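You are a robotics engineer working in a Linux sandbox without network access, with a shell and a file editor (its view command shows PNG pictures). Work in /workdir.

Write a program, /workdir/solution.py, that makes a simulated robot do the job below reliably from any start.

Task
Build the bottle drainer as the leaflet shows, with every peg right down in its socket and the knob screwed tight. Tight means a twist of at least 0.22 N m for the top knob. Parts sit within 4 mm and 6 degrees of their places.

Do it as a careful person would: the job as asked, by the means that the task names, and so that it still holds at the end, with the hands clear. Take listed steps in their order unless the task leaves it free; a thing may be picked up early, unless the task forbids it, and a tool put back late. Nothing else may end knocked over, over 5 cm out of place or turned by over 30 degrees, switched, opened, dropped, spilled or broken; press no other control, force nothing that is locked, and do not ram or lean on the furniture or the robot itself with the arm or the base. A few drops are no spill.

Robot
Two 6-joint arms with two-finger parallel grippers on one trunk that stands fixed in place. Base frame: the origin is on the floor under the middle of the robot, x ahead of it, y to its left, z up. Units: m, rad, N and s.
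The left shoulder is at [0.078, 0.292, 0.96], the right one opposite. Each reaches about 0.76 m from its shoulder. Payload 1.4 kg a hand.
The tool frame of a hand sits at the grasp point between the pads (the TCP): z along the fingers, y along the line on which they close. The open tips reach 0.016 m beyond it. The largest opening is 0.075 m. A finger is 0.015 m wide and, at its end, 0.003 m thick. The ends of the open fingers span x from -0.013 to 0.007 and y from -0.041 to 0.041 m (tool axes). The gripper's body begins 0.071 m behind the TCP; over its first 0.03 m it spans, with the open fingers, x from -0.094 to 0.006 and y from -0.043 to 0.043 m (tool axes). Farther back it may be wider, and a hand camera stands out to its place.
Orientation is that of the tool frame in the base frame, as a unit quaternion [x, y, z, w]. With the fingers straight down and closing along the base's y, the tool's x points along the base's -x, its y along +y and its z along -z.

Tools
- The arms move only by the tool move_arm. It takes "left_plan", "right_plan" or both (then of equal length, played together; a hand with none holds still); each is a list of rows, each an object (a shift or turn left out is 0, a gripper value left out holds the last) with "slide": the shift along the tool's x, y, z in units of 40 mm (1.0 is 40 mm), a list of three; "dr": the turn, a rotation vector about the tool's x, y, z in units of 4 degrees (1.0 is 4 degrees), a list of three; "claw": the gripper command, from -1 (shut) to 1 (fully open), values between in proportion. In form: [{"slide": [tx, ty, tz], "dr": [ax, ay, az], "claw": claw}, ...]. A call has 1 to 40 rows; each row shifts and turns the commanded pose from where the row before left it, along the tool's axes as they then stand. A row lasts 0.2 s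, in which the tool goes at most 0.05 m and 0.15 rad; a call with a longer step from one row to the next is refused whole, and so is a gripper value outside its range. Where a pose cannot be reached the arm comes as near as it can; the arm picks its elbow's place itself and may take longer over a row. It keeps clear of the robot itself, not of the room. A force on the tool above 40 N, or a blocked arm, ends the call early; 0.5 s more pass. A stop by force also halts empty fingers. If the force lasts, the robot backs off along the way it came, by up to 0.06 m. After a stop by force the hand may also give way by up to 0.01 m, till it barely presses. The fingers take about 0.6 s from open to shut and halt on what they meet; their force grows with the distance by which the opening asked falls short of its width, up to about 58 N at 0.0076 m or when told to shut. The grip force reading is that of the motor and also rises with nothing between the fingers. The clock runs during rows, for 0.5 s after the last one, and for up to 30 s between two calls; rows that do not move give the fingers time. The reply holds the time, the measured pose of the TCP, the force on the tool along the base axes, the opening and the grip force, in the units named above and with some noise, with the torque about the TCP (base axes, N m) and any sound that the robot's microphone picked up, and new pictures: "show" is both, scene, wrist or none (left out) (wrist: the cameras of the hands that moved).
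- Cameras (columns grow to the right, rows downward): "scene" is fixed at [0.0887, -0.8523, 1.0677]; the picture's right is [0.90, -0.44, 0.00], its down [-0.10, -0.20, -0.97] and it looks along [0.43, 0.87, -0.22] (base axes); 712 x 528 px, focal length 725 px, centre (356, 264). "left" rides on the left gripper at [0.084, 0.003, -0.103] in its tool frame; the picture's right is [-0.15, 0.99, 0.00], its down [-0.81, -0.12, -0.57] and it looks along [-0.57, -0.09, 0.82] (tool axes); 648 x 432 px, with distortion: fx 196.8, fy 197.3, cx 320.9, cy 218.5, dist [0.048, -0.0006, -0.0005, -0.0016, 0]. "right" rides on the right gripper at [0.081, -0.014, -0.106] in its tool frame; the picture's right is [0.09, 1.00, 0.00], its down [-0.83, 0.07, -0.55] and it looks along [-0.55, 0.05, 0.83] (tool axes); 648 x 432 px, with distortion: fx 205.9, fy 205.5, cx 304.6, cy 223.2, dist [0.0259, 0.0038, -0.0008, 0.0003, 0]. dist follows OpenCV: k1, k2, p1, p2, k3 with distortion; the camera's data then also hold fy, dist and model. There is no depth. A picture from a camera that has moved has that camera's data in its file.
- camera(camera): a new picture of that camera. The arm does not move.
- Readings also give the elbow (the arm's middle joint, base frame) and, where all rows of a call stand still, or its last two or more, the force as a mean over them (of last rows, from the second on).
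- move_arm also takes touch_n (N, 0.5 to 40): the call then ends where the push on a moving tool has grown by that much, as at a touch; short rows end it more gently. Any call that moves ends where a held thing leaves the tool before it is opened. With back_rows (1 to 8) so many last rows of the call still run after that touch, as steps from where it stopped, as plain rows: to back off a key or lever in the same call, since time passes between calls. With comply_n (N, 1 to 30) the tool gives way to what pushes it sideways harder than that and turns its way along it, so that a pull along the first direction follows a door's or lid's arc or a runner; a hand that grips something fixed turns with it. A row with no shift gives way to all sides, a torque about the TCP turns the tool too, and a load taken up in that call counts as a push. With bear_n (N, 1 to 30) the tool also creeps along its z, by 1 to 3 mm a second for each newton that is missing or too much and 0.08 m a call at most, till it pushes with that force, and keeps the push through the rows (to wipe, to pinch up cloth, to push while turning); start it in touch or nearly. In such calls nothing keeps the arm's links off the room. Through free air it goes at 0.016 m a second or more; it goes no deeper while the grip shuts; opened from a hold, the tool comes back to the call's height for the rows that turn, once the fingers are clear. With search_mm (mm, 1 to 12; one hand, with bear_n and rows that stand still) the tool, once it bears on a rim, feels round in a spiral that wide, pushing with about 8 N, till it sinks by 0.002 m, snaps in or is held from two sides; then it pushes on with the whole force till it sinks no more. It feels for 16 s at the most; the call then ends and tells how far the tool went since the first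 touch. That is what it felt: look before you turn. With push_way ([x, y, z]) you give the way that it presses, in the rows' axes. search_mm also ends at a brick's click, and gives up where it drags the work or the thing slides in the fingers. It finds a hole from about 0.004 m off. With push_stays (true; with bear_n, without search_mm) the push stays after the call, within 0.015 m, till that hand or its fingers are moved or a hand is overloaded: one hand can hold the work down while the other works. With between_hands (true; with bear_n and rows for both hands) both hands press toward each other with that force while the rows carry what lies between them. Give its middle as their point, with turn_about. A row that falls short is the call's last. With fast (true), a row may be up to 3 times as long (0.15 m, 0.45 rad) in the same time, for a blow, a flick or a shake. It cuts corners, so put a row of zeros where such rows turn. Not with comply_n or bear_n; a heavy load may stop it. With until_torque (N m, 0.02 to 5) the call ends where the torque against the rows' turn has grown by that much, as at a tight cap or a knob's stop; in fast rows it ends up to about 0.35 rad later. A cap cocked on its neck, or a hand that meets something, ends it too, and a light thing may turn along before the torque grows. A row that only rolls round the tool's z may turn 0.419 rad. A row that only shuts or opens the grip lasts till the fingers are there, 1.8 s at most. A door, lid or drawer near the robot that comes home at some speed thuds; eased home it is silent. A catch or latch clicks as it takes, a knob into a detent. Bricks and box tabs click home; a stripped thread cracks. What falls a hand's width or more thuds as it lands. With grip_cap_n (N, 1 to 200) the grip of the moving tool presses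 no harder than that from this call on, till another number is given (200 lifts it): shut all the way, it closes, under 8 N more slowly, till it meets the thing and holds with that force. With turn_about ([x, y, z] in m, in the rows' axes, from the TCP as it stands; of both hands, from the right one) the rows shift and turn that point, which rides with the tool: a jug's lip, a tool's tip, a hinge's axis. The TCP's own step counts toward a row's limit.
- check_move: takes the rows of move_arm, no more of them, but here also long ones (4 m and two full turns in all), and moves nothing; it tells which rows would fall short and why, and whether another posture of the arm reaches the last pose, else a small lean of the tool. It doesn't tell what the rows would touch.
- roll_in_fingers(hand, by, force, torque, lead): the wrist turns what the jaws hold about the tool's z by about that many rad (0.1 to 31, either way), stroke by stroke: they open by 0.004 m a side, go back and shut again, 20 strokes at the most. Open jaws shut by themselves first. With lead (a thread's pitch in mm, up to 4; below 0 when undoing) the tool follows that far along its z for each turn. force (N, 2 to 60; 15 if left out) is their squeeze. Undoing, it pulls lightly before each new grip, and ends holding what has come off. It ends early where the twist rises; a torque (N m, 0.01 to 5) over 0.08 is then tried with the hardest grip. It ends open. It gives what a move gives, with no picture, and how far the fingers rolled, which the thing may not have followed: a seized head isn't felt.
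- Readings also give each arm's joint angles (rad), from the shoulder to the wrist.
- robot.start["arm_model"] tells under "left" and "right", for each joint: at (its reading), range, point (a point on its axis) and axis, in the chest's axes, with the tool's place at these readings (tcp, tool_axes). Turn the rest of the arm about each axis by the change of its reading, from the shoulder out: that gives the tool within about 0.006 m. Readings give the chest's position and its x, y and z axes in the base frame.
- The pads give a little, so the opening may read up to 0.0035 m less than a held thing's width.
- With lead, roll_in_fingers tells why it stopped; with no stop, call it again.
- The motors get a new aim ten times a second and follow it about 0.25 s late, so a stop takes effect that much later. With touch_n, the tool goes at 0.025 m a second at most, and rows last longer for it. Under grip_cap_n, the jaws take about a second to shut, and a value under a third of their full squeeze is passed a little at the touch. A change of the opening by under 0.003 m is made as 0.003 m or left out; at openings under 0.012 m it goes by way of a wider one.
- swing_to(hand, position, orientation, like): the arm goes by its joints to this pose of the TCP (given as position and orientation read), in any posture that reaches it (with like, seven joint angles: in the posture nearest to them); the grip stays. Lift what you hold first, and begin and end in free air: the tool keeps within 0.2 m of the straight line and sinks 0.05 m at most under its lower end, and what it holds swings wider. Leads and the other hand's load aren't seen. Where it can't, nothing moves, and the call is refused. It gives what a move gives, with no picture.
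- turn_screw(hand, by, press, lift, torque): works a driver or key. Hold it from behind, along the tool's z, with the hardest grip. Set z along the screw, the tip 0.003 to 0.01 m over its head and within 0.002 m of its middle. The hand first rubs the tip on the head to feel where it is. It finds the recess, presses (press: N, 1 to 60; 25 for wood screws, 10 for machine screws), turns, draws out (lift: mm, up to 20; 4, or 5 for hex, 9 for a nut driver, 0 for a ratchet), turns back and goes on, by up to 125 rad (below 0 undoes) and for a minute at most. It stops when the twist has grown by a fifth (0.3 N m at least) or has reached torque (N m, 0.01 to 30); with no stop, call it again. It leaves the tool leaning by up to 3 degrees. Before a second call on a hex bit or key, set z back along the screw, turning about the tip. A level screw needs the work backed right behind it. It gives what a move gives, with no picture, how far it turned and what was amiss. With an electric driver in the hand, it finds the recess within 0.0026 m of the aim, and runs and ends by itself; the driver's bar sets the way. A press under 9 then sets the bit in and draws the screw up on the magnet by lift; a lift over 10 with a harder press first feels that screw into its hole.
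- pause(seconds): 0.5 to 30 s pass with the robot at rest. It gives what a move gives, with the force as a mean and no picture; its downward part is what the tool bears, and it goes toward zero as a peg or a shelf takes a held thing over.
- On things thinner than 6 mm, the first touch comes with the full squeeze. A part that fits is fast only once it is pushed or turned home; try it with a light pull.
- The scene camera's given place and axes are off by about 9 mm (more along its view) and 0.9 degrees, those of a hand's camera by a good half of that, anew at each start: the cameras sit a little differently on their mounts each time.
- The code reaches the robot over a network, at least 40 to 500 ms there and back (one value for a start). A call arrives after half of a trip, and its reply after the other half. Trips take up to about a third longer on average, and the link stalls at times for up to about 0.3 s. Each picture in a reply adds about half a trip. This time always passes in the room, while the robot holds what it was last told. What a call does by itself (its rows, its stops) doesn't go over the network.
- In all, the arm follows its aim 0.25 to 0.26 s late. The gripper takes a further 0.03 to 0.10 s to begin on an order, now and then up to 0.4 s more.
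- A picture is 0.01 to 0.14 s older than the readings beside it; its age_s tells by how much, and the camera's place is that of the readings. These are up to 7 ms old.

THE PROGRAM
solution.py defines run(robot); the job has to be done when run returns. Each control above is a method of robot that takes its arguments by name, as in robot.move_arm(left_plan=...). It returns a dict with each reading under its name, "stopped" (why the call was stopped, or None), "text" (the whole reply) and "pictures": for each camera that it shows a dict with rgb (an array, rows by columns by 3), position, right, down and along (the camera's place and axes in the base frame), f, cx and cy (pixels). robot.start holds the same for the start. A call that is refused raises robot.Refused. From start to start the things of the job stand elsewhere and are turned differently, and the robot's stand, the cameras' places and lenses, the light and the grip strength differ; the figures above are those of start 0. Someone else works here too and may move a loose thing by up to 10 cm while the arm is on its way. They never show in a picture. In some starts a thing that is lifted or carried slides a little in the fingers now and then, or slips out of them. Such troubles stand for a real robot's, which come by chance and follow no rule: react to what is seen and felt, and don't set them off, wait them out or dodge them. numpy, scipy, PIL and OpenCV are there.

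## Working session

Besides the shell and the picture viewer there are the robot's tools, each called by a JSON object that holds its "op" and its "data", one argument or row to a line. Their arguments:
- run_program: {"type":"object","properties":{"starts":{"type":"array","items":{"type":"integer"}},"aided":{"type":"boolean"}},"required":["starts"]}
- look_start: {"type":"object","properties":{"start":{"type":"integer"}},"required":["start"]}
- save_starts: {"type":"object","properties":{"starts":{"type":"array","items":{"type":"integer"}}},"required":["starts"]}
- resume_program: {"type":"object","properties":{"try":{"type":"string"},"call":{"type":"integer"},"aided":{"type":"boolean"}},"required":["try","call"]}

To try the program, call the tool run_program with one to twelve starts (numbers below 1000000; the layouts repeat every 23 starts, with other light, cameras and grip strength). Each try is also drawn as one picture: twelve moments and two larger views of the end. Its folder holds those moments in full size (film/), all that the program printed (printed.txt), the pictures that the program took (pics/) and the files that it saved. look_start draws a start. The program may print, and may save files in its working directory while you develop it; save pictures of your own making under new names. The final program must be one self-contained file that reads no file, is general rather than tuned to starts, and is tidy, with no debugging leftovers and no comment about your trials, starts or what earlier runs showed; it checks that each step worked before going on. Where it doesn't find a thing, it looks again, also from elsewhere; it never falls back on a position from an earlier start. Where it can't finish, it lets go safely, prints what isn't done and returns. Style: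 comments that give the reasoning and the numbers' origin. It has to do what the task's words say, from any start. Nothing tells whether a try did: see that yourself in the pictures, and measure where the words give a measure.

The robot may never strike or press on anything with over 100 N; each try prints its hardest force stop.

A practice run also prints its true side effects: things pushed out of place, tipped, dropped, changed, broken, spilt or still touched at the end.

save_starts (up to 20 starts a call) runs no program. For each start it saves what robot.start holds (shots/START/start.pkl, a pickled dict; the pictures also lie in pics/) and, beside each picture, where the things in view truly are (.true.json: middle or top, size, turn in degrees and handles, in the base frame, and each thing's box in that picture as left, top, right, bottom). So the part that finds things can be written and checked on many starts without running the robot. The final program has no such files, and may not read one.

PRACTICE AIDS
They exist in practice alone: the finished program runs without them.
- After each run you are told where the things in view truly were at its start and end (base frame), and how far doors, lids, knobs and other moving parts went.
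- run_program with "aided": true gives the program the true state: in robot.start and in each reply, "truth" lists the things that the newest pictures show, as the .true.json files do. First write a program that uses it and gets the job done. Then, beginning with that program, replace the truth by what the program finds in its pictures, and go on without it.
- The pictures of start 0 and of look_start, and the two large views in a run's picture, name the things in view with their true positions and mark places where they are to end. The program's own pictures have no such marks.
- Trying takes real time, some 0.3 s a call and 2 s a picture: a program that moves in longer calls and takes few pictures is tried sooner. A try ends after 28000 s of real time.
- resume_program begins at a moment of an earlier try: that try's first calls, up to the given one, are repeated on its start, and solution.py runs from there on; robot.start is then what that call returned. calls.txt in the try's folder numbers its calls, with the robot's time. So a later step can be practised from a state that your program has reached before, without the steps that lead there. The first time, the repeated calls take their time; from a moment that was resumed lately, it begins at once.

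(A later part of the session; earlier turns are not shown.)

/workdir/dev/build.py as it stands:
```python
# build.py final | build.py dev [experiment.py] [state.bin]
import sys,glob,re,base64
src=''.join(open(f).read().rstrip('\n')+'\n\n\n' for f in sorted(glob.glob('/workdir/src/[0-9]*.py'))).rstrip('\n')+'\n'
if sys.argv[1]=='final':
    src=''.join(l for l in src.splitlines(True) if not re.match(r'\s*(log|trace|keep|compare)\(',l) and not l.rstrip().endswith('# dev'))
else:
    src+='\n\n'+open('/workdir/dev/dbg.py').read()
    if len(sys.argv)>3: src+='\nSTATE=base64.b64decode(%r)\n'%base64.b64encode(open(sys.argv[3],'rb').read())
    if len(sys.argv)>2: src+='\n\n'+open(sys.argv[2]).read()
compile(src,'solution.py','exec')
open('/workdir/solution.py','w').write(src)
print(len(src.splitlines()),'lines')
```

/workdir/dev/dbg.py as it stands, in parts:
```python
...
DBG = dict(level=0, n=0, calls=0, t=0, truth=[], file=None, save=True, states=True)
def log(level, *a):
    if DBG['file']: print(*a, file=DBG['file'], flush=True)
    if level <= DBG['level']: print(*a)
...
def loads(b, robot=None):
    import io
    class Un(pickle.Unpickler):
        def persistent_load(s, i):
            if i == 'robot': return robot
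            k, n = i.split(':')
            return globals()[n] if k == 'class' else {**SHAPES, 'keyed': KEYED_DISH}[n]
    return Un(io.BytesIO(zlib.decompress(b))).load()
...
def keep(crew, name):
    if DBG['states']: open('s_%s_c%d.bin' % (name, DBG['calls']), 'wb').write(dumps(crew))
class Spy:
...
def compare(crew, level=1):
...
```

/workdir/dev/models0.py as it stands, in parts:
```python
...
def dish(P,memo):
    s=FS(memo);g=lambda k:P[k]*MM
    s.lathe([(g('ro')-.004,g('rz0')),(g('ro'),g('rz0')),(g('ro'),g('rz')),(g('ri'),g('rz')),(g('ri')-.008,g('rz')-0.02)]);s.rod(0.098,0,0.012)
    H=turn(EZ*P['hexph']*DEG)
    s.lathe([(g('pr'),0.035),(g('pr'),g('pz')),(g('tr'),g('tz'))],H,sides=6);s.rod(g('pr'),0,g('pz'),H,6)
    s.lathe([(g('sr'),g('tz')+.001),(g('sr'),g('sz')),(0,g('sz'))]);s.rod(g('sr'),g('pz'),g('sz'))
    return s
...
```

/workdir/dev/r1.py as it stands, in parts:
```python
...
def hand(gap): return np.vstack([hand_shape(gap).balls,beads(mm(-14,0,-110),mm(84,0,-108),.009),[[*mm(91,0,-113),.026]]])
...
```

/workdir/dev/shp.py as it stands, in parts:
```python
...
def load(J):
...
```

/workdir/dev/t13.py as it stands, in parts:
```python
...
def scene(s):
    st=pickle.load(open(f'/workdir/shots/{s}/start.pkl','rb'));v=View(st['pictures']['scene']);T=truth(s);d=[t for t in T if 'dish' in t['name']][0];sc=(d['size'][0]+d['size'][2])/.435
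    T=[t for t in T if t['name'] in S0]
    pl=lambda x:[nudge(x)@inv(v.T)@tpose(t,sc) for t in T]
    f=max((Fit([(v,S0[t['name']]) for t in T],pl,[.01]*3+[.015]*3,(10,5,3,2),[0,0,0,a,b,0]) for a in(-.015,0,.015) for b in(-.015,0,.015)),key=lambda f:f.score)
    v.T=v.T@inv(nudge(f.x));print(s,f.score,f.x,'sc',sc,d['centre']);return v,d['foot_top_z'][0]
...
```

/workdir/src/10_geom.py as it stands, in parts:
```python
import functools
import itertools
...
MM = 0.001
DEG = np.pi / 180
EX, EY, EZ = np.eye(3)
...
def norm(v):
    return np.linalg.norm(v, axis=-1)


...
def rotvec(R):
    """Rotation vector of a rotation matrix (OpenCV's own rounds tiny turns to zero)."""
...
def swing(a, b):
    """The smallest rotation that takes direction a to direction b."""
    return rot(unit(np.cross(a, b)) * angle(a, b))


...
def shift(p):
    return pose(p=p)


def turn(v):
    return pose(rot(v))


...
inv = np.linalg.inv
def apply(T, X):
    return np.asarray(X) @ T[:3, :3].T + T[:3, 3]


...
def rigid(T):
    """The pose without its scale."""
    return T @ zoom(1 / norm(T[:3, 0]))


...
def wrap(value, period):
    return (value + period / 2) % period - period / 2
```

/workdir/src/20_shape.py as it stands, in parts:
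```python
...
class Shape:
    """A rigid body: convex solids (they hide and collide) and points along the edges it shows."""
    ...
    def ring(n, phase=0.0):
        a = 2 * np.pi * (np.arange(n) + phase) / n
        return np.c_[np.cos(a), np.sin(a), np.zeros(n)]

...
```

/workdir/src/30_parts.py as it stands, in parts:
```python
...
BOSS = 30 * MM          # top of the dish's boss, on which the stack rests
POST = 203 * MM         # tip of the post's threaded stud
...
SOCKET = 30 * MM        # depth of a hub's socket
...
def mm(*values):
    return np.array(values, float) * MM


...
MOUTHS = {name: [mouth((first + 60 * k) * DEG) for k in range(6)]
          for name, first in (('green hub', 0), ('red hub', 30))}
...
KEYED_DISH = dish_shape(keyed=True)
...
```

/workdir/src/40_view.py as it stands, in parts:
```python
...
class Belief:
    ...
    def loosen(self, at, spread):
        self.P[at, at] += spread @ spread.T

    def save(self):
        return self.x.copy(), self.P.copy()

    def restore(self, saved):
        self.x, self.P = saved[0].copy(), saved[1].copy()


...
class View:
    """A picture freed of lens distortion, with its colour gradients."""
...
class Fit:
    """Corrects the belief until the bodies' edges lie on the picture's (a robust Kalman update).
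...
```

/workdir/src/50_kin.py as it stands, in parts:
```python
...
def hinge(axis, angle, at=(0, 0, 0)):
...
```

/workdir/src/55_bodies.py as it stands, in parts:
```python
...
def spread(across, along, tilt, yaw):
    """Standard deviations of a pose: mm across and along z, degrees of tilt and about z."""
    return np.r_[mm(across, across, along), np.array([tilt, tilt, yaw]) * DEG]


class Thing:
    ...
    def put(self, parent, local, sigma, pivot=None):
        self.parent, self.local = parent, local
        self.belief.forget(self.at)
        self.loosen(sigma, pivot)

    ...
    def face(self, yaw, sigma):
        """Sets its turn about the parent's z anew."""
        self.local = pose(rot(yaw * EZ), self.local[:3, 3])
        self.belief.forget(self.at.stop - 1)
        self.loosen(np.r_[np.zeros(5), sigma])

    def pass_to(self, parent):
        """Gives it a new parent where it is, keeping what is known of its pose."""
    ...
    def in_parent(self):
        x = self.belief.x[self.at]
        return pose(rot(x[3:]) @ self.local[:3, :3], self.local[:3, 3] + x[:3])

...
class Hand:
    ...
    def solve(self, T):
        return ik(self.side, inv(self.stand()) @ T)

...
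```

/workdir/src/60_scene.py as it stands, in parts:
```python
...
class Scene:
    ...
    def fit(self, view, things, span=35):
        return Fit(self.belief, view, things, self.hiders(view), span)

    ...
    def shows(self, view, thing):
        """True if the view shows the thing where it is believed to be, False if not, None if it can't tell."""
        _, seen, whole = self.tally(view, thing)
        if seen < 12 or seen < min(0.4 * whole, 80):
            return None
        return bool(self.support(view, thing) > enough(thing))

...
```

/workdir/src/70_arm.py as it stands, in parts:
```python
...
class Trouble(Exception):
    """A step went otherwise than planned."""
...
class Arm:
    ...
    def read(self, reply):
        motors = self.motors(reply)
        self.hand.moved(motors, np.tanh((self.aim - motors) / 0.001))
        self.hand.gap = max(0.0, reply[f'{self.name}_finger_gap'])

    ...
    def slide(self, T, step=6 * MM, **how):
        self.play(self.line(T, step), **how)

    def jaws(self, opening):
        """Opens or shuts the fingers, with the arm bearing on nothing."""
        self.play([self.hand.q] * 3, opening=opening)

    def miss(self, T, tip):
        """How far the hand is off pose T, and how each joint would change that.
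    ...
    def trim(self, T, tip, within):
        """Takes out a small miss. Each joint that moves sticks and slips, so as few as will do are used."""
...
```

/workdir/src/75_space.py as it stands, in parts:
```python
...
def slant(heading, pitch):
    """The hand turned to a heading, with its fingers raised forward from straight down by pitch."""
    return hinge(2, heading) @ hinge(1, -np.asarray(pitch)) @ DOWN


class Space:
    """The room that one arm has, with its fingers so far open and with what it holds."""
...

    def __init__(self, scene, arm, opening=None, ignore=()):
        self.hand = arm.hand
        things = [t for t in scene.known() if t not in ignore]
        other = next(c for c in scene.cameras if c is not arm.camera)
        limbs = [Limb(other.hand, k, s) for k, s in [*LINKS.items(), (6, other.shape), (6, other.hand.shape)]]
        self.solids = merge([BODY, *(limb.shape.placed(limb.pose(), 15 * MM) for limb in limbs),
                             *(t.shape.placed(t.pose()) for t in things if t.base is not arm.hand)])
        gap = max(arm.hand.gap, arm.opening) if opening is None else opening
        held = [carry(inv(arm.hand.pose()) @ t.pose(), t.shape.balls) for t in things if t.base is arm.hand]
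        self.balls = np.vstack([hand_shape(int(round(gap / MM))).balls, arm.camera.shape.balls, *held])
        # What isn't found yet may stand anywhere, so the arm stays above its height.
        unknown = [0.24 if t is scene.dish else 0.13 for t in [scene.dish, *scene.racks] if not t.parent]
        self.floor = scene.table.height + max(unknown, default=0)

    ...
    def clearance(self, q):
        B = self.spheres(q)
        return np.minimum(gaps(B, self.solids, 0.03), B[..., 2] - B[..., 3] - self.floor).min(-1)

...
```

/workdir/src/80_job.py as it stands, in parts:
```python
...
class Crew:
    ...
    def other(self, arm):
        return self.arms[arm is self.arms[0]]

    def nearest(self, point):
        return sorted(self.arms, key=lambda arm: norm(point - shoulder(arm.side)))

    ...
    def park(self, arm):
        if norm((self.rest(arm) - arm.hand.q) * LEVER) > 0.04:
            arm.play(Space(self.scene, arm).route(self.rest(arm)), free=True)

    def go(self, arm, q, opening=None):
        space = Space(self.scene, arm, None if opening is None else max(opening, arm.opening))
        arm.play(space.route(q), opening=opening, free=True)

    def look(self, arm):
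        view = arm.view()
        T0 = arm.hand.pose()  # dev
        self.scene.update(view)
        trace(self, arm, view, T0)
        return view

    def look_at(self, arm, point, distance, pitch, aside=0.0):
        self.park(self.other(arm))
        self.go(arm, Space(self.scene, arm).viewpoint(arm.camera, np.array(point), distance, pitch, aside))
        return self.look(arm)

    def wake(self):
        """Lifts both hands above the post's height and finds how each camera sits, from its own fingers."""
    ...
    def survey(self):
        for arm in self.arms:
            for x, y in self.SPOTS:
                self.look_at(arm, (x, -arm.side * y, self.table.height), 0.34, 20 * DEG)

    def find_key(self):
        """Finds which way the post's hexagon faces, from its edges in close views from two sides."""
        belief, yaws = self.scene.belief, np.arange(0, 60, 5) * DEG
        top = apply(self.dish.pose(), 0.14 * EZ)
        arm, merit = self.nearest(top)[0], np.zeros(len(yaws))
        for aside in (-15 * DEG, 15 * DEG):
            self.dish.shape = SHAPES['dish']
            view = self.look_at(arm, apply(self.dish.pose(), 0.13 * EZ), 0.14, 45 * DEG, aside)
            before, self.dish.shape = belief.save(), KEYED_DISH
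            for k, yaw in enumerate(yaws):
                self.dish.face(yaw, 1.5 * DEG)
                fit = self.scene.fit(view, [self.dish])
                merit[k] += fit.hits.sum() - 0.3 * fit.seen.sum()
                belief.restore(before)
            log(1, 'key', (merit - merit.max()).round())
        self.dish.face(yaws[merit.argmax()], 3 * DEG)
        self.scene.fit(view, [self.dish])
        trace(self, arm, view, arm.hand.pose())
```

View /workdir/dev/a.jpg

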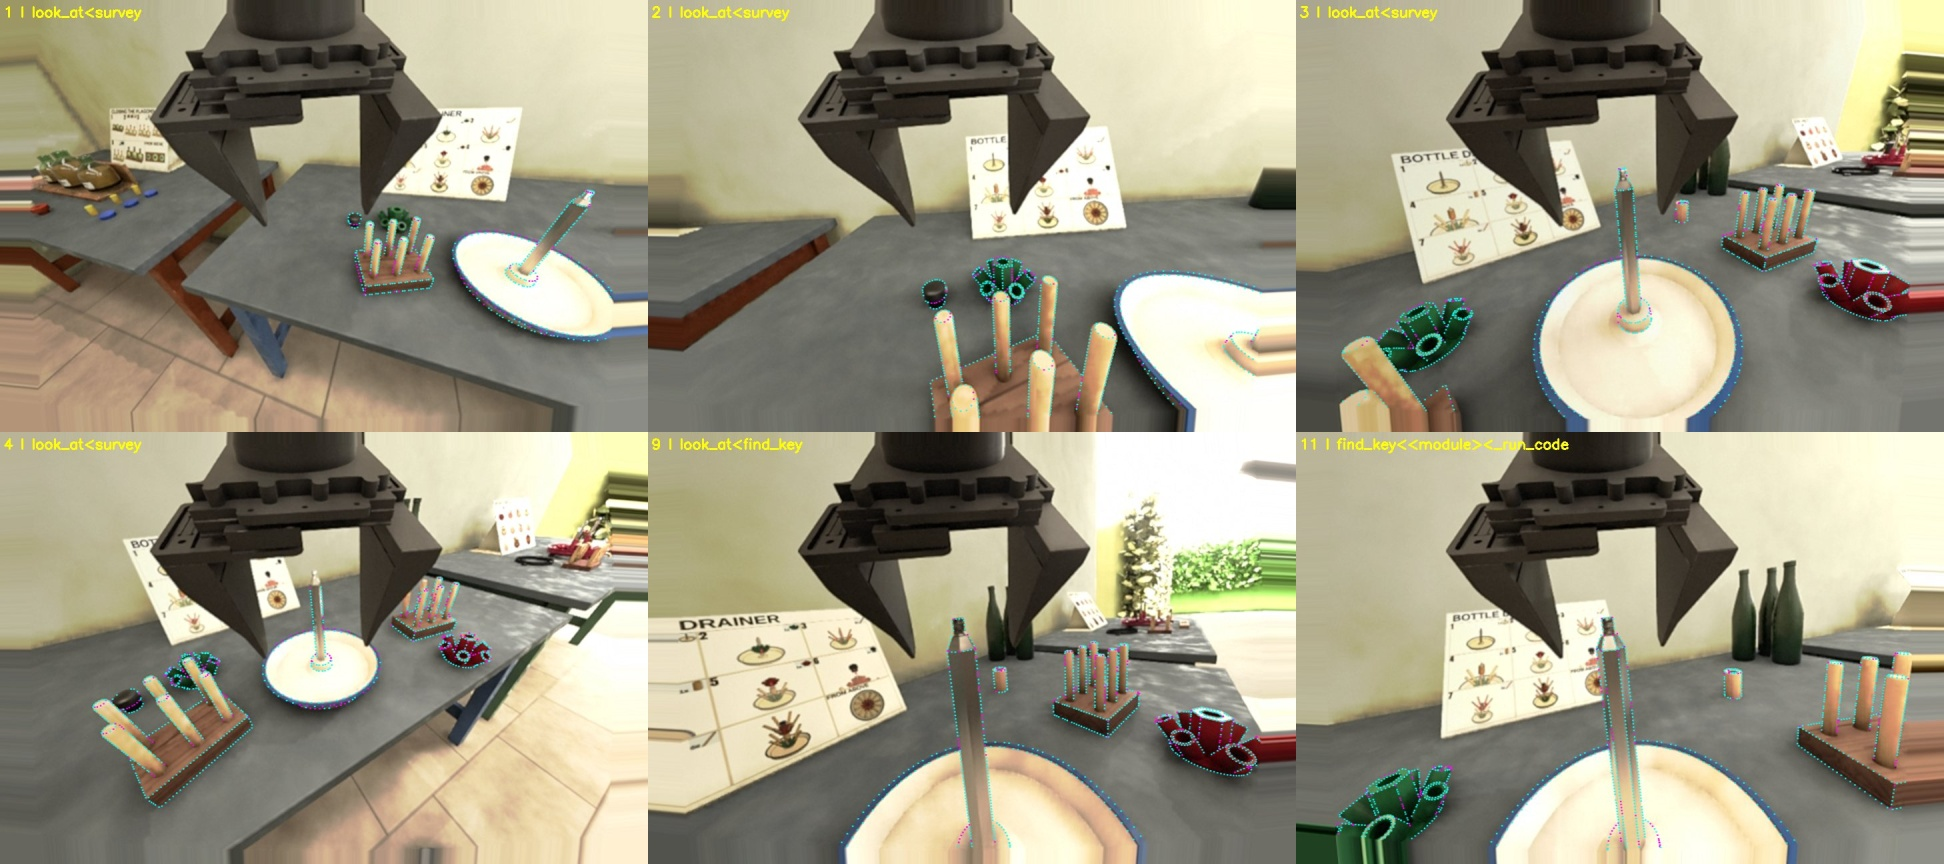

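```bash
cd /workdir/dev && export OMP_NUM_THREADS=1 && ls ../runs/010_start0 ../runs/010_start0/pics | tr '\n' ' ' && cat ../runs/010_start0/pics/012_left.json | head -c 600; cat >> lib.py <<'E'
def rundir(r): return glob.glob('/workdir/runs/'+r.replace('_','_start'))[0]
def state(r,name): return loads(open(sorted(glob.glob(rundir(r)+f'/s_{name}*.bin'))[0],'rb').read())
def picture(r,n):
    f=glob.glob(rundir(r)+f'/pics/{n:03d}_*.png')[0];p=json.load(open(f[:-3]+'json'));p['rgb']=cv2.imread(f)[:,:,::-1];return p
E
cat > t17.py <<'E'
from lib import *
c=state('010_0','key');v=View(picture('010_0',12),c.arms[0].camera);b=c.scene.belief;sv=b.save()
sc=Fit.scan
def scan(*a):
    r=sc(*a);print('  scan',r*1e3);return r
Fit.scan=staticmethod(scan)
for y in range(0,60,5):
    c.dish.face(y*DEG,1.5*DEG);f=c.scene.fit(v,[c.dish]);print(y,f.hits,f.seen,(b.x-sv[0])[c.dish.at]*1e3,np.abs(b.x-sv[0]).max());b.restore(sv)
E
python t17.py
```

```text
../runs/010_start0: calls.txt dbg.txt film film.png o001.jpg o002.jpg o003.jpg o004.jpg o005.jpg o006.jpg o007.jpg o008.jpg o009.jpg o010.jpg o011.jpg pics printed.txt s_key_c30.bin s_survey_c25.bin solution.py  ../runs/010_start0/pics: 000_left.json 000_left.png 000_right.json 000_right.png 000_scene.json 000_scene.png 008_left.json 008_left.png 010_right.json 010_right.png 013_left.json 013_left.png 016_left.json 016_left.png 018_left.json 018_left.png 022_left.json 022_left.png 026_right.json 026_right.png 029_right.json 029_right.png 032_right.json 032_right.png 035_right.json 035_right.png 040_left.json 040_left.png 042_left.json 042_left.png cat: ../runs/010_start0/pics/012_left.json: No such file or directory
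Traceback (most recent call last):
  File "/workdir/dev/t17.py", line 2, in <module>
    c=state('010_0','key');v=View(picture('010_0',12),c.arms[0].camera);b=c.scene.belief;sv=b.save()
                                  ~~~~~~~^^^^^^^^^^^^
  File "/workdir/dev/lib.py", line 32, in picture
    f=glob.glob(rundir(r)+f'/pics/{n:03d}_*.png')[0];p=json.load(open(f[:-3]+'json'));p['rgb']=cv2.imread(f)[:,:,::-1];return p
      ~~~~~~~~~~~~~~~~~~~~~~~~~~~~~~~~~~~~~~~~~~~^^^
IndexError: list index out of range
```

```bash
cd /workdir/dev && export OMP_NUM_THREADS=1 && python - <<'E'
s=open('lib.py').read()
s=s.replace("f=glob.glob(rundir(r)+f'/pics/{n:03d}_*.png')[0]","f=sorted(glob.glob(rundir(r)+'/pics/*.png'),key=lambda f:int(f.split('/')[-1].split('_')[0]))[n+4]")
open('lib.py','w').write(s)
E
sed -i "s/picture('010_0',12)/picture('010_0',10)/" t17.py; python t17.py; head -c 700 ../runs/010_start0/calls.txt
```

```text
  scan [0. 0. 0. 0. 0. 0. 0.]
0 [289.874] [387.068] [  -0.537    3.154   -0.001   -0.038    0.027 -224.74 ] 0.2247403430220813
  scan [0. 0. 0. 0. 0. 0. 0.]
5 [155.178] [322.7] [  0.112  -1.313   0.011   0.024  -0.124 150.745] 0.15074499978718459
  scan [0. 0. 0. 0. 0. 0. 0.]
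10 [159.874] [322.675] [  0.051  -0.961   0.013   0.019  -0.128 120.126] 0.12012632730048667
  scan [0. 0. 0. 0. 0. 0. 0.]
15 [164.191] [322.798] [ 0.012 -0.528  0.011  0.03  -0.113 84.48 ] 0.08447983665389847
  scan [0. 0. 0. 0. 0. 0. 0.]
20 [171.929] [322.788] [ 0.037 -0.612  0.009  0.018 -0.076 92.972] 0.09297240535568868
  scan [0. 0. 0. 0. 0. 0. 0.]
25 [289.005] [386.172] [  0.454  -3.149   0.001  -0.004   0.    313.129] 0.31312865877528806
  scan [0. 0. 0. 0. 0. 0. 0.]
30 [290.341] [387.451] [  0.32   -2.245  -0.     -0.002   0.006 236.98 ] 0.23698046370256148
  scan [0. 0. 0. 0. 0. 0. 0.]
35 [292.852] [387.456] [  0.175  -1.331   0.001  -0.023   0.006 159.361] 0.15936126164707415
  scan [0. 0. 0. 0. 0. 0. 0.]
40 [292.774] [386.831] [ 0.035 -0.422 -0.001 -0.025  0.02  82.375] 0.08237503870127741
  scan [0. 0. 0. 0. 0. 0. 0.]
45 [293.798] [387.196] [-0.105  0.489 -0.002 -0.031  0.021  4.626] 0.004625602298530304
  scan [0. 0. 0. 0. 0. 0. 0.]
50 [292.258] [386.189] [ -0.254   1.379  -0.     -0.038   0.014 -72.194] 0.07219443375285718
  scan [0. 0. 0. 0. 0. 0. 0.]
55 [290.731] [386.178] [  -0.39     2.27    -0.002   -0.038    0.028 -147.981] 0.14798086383387002
1 1.1 s swing_to
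2 3.7 s move_arm
3 5.0 s swing_to
4 7.7 s move_arm
5 13.9 s move_arm
6 14.5 s camera
7 17.5 s move_arm
8 18.0 s camera
9 21.0 s move_arm
10 21.6 s camera
11 30.5 s move_arm
12 31.0 s camera
13 35.3 s move_arm
14 35.9 s camera
15 42.2 s move_arm
16 42.8 s camera
17 49.0 s move_arm
18 52.4 s move_arm
19 52.9 s camera
20 57.1 s move_arm
21 57.6 s camera
22 63.5 s move_arm
23 64.1 s camera
24 70.9 s move_arm
25 71.5 s camera
26 77.9 s move_arm
27 84.9 s move_arm
28 85.4 s camera
29 88.8 s move_arm
30 89.5 s camera
```

```bash
cd /workdir && python - <<'E'
p='src/80_job.py';s=open(p).read()
a=s.index('    def find_key')
s=s[:a]+'''    def find_key(self):
        """Finds which way the post's hexagon faces, from its edges in a close view."""
        point = apply(self.dish.pose(), 0.13 * EZ)
        view = self.look_at(self.nearest(point)[0], point, 0.14, 45 * DEG)
        if not self.scene.shows(view, self.dish):
            raise Trouble('the dish is not where it was')
        belief, self.dish.shape, trials = self.scene.belief, KEYED_DISH, []
        before = belief.save()
        for yaw in np.arange(0, 60, 10) * DEG:
            self.dish.face(yaw, 10 * DEG)
            fit = self.scene.fit(view, [self.dish], span=0)
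            trials.append((fit.hits.sum() - 0.3 * fit.seen.sum(), self.dish.local, belief.save()))
            log(1, '   key', round(trials[-1][0]), round(rotvec(self.dish.in_parent())[2] / DEG % 60, 1))
            belief.restore(before)
        _, self.dish.local, after = max(trials, key=lambda t: t[0])
        belief.restore(after)


'''
open(p,'w').write(s)
E
cat > src/85_handle.py <<'E'
# ---------------------------------------------------------------- taking and fitting parts

ANY_WAY = np.arange(0, 360, 15) * DEG
SIX_WAYS = np.arange(0, 360, 60) * DEG

# How each part is taken: the height of the grasp point, its width there, the ways round it, and the
# least, best and greatest pitch of the hand against its axis. A pitched hand lets the post pass
# the gripper's body and gives the camera a view from the side.
Grip = collections.namedtuple('Grip', 'height width ways pitches')
GRIPS = {'peg': Grip(99 * MM, 13 * MM, ANY_WAY, (10, 20, 70)),
         'spacer': Grip(45 * MM, 32 * MM, ANY_WAY, (30, 45, 55)),
         'knob': Grip(24 * MM, 33.4 * MM, ANY_WAY, (15, 35, 50)),
         **{name: Grip(48 * MM, 28 * MM, SIX_WAYS + 30 * DEG, (30, 45, 60)) for name in MOUTHS}}
SLACK = 15 * MM         # how much wider than a part the fingers open
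ABOVE = 45 * MM         # from this far above its grasp the hand comes straight down


class Seat:
    """Where a part belongs: its pose on the parent, and how far above that it first meets the parent."""

    def __init__(self, name, parent, local, entry):
        self.name, self.parent, self.local, self.entry = name, parent, local, entry
        self.ways, self.part = SIX_WAYS if name in MOUTHS else ANY_WAY, None

    def pose(self, level):
        """The part's pose at this height above where it first meets the parent."""
        return rigid(self.parent.pose() @ self.local @ shift(self.entry * EZ)) @ shift(level * EZ)

    @property
    def depth(self):
        return self.entry * self.parent.table.scale

    def costs(self, space, grips):
        """For each grip (the hand's pose on the part) and each way round, how hard it is to fit the part."""
        levels = np.array([self.pose(z) for z in (0, 30 * MM, -min(self.depth, 42 * MM))])
        return space.cost(levels @ hinge(2, self.ways)[:, None] @ grips[:, None, None], 2.5 * MM)


class Fitter(Crew):
    def opening(self, name):
        return GRIPS[name].width * self.table.scale + SLACK

    def options(self, arm, things, seats):
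        """The cheapest way for an arm to bring one of these things to each seat: cost, arm, thing, grip, seat."""
        grip = GRIPS[things[0].name]
        least, best, most = grip.pitches
        pitches = np.arange(least, most + 1, 5)
        grips = shift(grip.height * self.table.scale * EZ) @ slant(grip.ways, pitches[:, None] * DEG)
        lifts = np.array([shift(z * EZ) for z in (0, ABOVE / 2, ABOVE)])
        opening = self.opening(things[0].name)
        taking = np.array([Space(self.scene, arm, opening, [t], alone=True).cost(lifts @ rigid(t.pose()) @ grips[:, :, None])
                           for t in things]) + ((pitches[:, None] - best) / 30) ** 2
        space = Space(self.scene, arm, opening, alone=True)
        for seat in seats:
            cost = taking + seat.costs(space, grips[:, 0]).min(1)[:, None]
            k, i, j = np.unravel_index(cost.argmin(), cost.shape)
            log(2, '   option', arm.name, round(cost.min(), 2), 'pitch', pitches[i], 'take', round(taking[k, i, j], 2), seat.pose(0)[:2, 2])
            yield cost.min(), arm, things[k], grips[i, j], seat

    def take(self, arm, thing, grip):
        def hand_at(lift):
            return shift(lift * EZ) @ rigid(thing.pose()) @ grip

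        root = self.scene.root(thing)
        self.park(self.other(arm))
        self.go(arm, arm.hand.solve(hand_at(ABOVE)), self.opening(thing.name))
        for lift in (ABOVE, 0):
            planned = hand_at(0)
            if not lift:
                arm.slide(planned, free=True)
            view = self.look(arm)
            if root.lost or self.scene.shows(view, thing) is False or norm((hand_at(0) - planned)[:3, 3]) > 10 * MM:
                raise Trouble(f'the {thing.name} is not where it was')
        arm.trim(hand_at(0), np.eye(4), 1.2 * MM)
        arm.jaws(0)
        log(1, '   shut', arm.hand.gap, GRIPS[thing.name].width * self.table.scale, (arm.miss(hand_at(0), np.eye(4))[0] * 1e3).round(1), DBG['last'][arm.name + '_grip_force'])
        if not self.holds(arm, thing):
            raise Trouble(f'the fingers missed the {thing.name}')
        thing.pass_to(arm.hand)
        self.centre(thing)
        if root is not thing:
            root.loosen(spread(2, 0, 0, 2))
        arm.slide(shift(ABOVE * EZ) @ arm.hand.pose())
        self.watch(arm, thing)

    def holds(self, arm, thing):
        # The pads give, so the opening reads up to 3.5 mm less than the width.
        return -5 * MM < arm.hand.gap - GRIPS[thing.name].width * self.table.scale < 2.5 * MM

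    def centre(self, thing):
        """Shutting fingers bring a part to their middle and turn it flat against their pads."""
        T, point = thing.local, GRIPS[thing.name].height * self.table.scale * EZ
        across = T[1, :3] * [1, 1, 0]
        if thing.name in MOUTHS:
            across = max(Shape.ring(6), key=lambda flat: flat @ across)
        R = swing(T[:3, :3] @ across, EY) @ T[:3, :3]
        thing.local = pose(R, apply(T, point) * [1, 0, 1] - R @ point)
        thing.loosen(np.r_[mm(0.5, 0.5, 0.3), 0.6 * DEG, 2 * DEG, 0.6 * DEG], pivot=np.zeros(3))

    def watch(self, arm, thing):
        """Looks how a part sits in the fingers, and at whatever else is in view."""
        if not self.holds(arm, thing):
            raise Trouble(f'the {thing.name} slipped out of the fingers')
        thing.loosen(np.r_[mm(0.2, 0.1, 0.2), 0.1 * DEG, 1.5 * DEG, 0.1 * DEG], pivot=np.zeros(3))
        return self.look(arm)

    def offset(self, thing, seat):
        """Where a part's foot is, seen from where it should first meet its parent."""
        return apply(inv(seat.pose(0)), thing.pose()[:3, 3])

    def enter(self, arm, thing, seat):
        """Brings a held part over its seat, lines it up by eye and leads it in."""
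        def hand_at(level):
            return seat.pose(level) @ turn(way * EZ) @ inv(thing.in_parent())

        def note(what):  # dev
            log(1, '   ' + what, (self.offset(thing, seat) * 1e3).round(1), (rotvec(inv(seat.pose(0) @ turn(way * EZ)) @ rigid(thing.pose())) / DEG).round(1), 'lag', ((arm.aim - arm.hand.motors) * 1e3).round(), DBG['last'][arm.name + '_ft_force'])

        cost = seat.costs(Space(self.scene, arm, self.opening(thing.name), [thing]), inv(thing.in_parent())[None])
        if np.isinf(cost.min()):
            raise Trouble(f"the {thing.name} can't be fitted as it sits in the fingers")
        way = seat.ways[cost.argmin()]
        self.go(arm, arm.hand.solve(hand_at(30 * MM)))
        self.watch(arm, thing)
        arm.slide(hand_at(4 * MM), 5 * MM, free=True)
        note('hover')  # dev
        self.watch(arm, thing)
        note('seen')  # dev
        arm.trim(hand_at(3.5 * MM), thing.in_parent(), 0.9 * MM)
        for level in (-3, -10, -20, -30, -36):  # dev
            arm.slide(hand_at(level * MM), 2 * MM)
            note('in %d' % level)  # dev
        self.dish.loosen(spread(1, 0, 0, 1))
        self.watch(arm, thing)
        note('seen')  # dev
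        return hand_at


E
sed -i 's/^import functools/import collections\nimport functools/' src/10_geom.py
python - <<'E'
p='/workdir/src/75_space.py';s=open(p).read()
s=s.replace("opening=None, ignore=()):","opening=None, ignore=(), alone=False):")
s=s.replace("for limb in limbs),","for limb in limbs if not alone),")
open(p,'w').write(s)
E
cat > dev/x2.py <<'E'
def run(robot):
    c=Fitter(Spy(robot));t0=time.time();S=c.scene
    try:
        c.wake();c.survey();c.find_key();compare(c,0);keep(c,'key')
        seats=[Seat('peg',S.green,M@shift(-SOCKET*EZ),SOCKET) for M in MOUTHS['green hub']]
        for i in range(3):
            things,ss=([S.green],[Seat('green hub',S.dish,shift(BOSS*EZ),POST-BOSS)]) if i==0 else ([p for p in S.pegs if p.parent in S.racks],[s for s in seats if not s.part])
            cost,arm,thing,grip,seat=min((o for a in c.arms for o in c.options(a,things,ss)),key=lambda o:o[0])
            c.take(arm,thing,grip);compare(c)
            at=c.enter(arm,thing,seat);compare(c)
            if i==0:
                lv=-np.arange(.04,seat.depth,.003);sp=Space(S,arm,c.opening(thing.name),[thing])
                cl=sp.clearance(arm.hand.solve(np.array([at(z) for z in lv])));log(1,cl*1e3)
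                arm.slide(at(lv[np.argmax(cl<.003)-1]));c.watch(arm,thing);log(1,c.offset(thing,seat));compare(c)
            T=inv(seat.pose(0))@rigid(thing.pose());yaw=np.arctan2(T[1,0],T[0,0])
            arm.jaws(c.opening(thing.name));seat.part=thing
            thing.put(seat.parent,seat.local@turn((yaw-wrap(yaw,60*DEG))*EZ),spread(.3,4,.7,2.5 if i==0 else 0));S.dish.loosen(spread(1.5,0,0,1.5))
            c.look(arm);compare(c)
            arm.slide(shift(seat.pose(0)[:3,2]*(.035 if i else .11))@arm.hand.pose())
            c.look(arm);compare(c);log(0,'seated',S.belief.x[thing.at]*1e3);keep(c,'p%d'%i)
    except Exception: log(0,traceback.format_exc()[-700:])
    log(0,'real',time.time()-t0,time.process_time())
E
python dev/build.py dev dev/x2.py
```

```text
1691 lines
```

{"op": "run_program", "data": {
  "starts": [0,1],
  "aided": true
}}

```text
start 0: the program ran to its end; ended at 276 s after 115 calls; force stops 0; side effects: none; picture: runs/011_start0/film.png
truly, at the start (base frame, m): drip dish middle [0.528, 0.068, 0.821], turned 103.0 degrees; green hub middle [0.663, 0.302, 0.745], turned 139.0 degrees; red hub middle [0.385, -0.205, 0.745], turned -156.0 degrees; drainer peg middle [0.457, 0.347, 0.781], turned 25.0 degrees; drainer peg middle [0.505, 0.364, 0.781], turned 122.0 degrees; drainer peg middle [0.472, 0.304, 0.781], turned -92.0 degrees; drainer peg middle [0.521, 0.321, 0.781], turned 155.0 degrees; drainer peg middle [0.488, 0.26, 0.781], turned -114.0 degrees; drainer peg middle [0.536, 0.277, 0.781], turned 56.0 degrees; drainer peg middle [0.503, -0.199, 0.781], turned 107.0 degrees; drainer peg middle [0.553, -0.21, 0.781], turned 155.0 degrees; drainer peg middle [0.494, -0.244, 0.781], turned -107.0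 degrees; drainer peg middle [0.544, -0.255, 0.781], turned 65.0 degrees; drainer peg middle [0.484, -0.289, 0.781], turned 137.0 degrees; drainer peg middle [0.534, -0.3, 0.781], turned 88.0 degrees; wooden spacer middle [0.733, -0.239, 0.745], turned 170.0 degrees
truly, at the end (base frame, m): drip dish middle [0.531, 0.067, 0.821], turned 103.0 degrees; green hub middle [0.531, 0.067, 0.776], turned 43.0 degrees; red hub middle [0.385, -0.205, 0.745], turned -156.0 degrees; drainer peg middle [0.411, 0.254, 0.723], turned -100.0 degrees; drainer peg middle [0.505, 0.364, 0.781], turned 122.0 degrees; drainer peg middle [0.472, 0.304, 0.781], turned -92.0 degrees; drainer peg middle [0.521, 0.321, 0.781], turned 155.0 degrees; drainer peg middle [0.488, 0.26, 0.781], turned -114.0 degrees; drainer peg middle [0.536, 0.277, 0.781], turned 56.0 degrees; drainer peg middle [0.503, -0.2, 0.781], turned 107.0 degrees; drainer peg middle [0.553, -0.21, 0.781], turned 155.0 degrees; drainer peg middle [0.493, -0.245, 0.781], turned -107.0 degrees; drainer peg middle [0.544, -0.255, 0.781], turned 66.0 degrees; drainer peg middle [0.487, 0.026, 0.807], turned 171.0 degrees; drainer peg middle [0.534, -0.301, 0.781], turned 88.0 degrees; wooden spacer middle [0.733, -0.239, 0.745], turned 170.0 degrees
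   vs truth dis [ 5.2 -1.2 -0.9] -0.5; gre [ 3.7 -2.7 -0.8] 0.2; red [ 4.5 -0.6 -0.8] -0.5; spa [ 4.3 -2.  -0.8]
seated [-0.167  0.163  0.188  7.197 -0.316 15.139]
seated [  0.298   0.167   1.253 -10.453   6.541   0.   ]
seated [ 0.075 -0.068 -1.045  5.546  9.41   0.   ]
real 281.878048658371 19.948023237

start 1: the program ran to its end; ended at 75 s after 29 calls; force stops 0; side effects: none; picture: runs/011_start1/film.png
truly, at the start (base frame, m): drip dish middle [0.518, -0.08, 0.823], turned -175.0 degrees; green hub middle [0.738, -0.171, 0.747], turned 77.0 degrees; red hub middle [0.708, 0.171, 0.747], turned 151.0 degrees; drainer peg middle [0.5, 0.217, 0.783], turned 154.0 degrees; drainer peg middle [0.551, 0.21, 0.783], turned -76.0 degrees; drainer peg middle [0.493, 0.172, 0.783], turned 173.0 degrees; drainer peg middle [0.544, 0.164, 0.783], turned 94.0 degrees; drainer peg middle [0.486, 0.126, 0.783], turned -8.0 degrees; drainer peg middle [0.537, 0.118, 0.783], turned 92.0 degrees; drainer peg middle [0.505, -0.33, 0.783], turned 147.0 degrees; drainer peg middle [0.554, -0.346, 0.783], turned -144.0 degrees; drainer peg middle [0.491, -0.374, 0.783], turned 162.0 degrees; drainer peg middle [0.54, -0.39, 0.783], turned -81.0 degrees; drainer peg middle [0.477, -0.419, 0.783], turned 17.0 degrees; drainer peg middle [0.526, -0.434, 0.783], turned -61.0 degrees; wooden spacer middle [0.695, 0.285, 0.747], turned -108.0 degrees
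truly, at the end (base frame, m): drip dish middle [0.518, -0.08, 0.823], turned -175.0 degrees; green hub middle [0.738, -0.171, 0.747], turned 77.0 degrees; red hub middle [0.708, 0.171, 0.747], turned 151.0 degrees; drainer peg middle [0.5, 0.217, 0.783], turned 154.0 degrees; drainer peg middle [0.551, 0.21, 0.783], turned -76.0 degrees; drainer peg middle [0.493, 0.172, 0.783], turned 173.0 degrees; drainer peg middle [0.544, 0.164, 0.783], turned 94.0 degrees; drainer peg middle [0.486, 0.126, 0.783], turned -8.0 degrees; drainer peg middle [0.537, 0.118, 0.783], turned 92.0 degrees; drainer peg middle [0.505, -0.33, 0.783], turned 147.0 degrees; drainer peg middle [0.554, -0.346, 0.783], turned -144.0 degrees; drainer peg middle [0.491, -0.374, 0.783], turned 162.0 degrees; drainer peg middle [0.54, -0.39, 0.783], turned -81.0 degrees; drainer peg middle [0.477, -0.419, 0.783], turned 17.0 degrees; drainer peg middle [0.526, -0.434, 0.783], turned -61.0 degrees; wooden spacer middle [0.695, 0.285, 0.747], turned -108.0 degrees
   vs truth dis [-3.3 -4.2  5.1] -0.6; gre [-0.9 -5.7  4.3] -0.6; red [-0.5 -3.9  4.3] -1.9; spa [-0.3 -4.5  4.4]
Traceback (most recent call last):
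  File "solution.py", line 1678, in run
    c.take(arm,thing,grip);compare(c)
    ~~~~~~^^^^^^^^^^^^^^^^
  File "solution.py", line 1530, in take
    raise Trouble(f'the {thing.name} is not where it was')
<run_path>.Trouble: the green hub is not where it was

real 65.50711584091187 15.706459155
```

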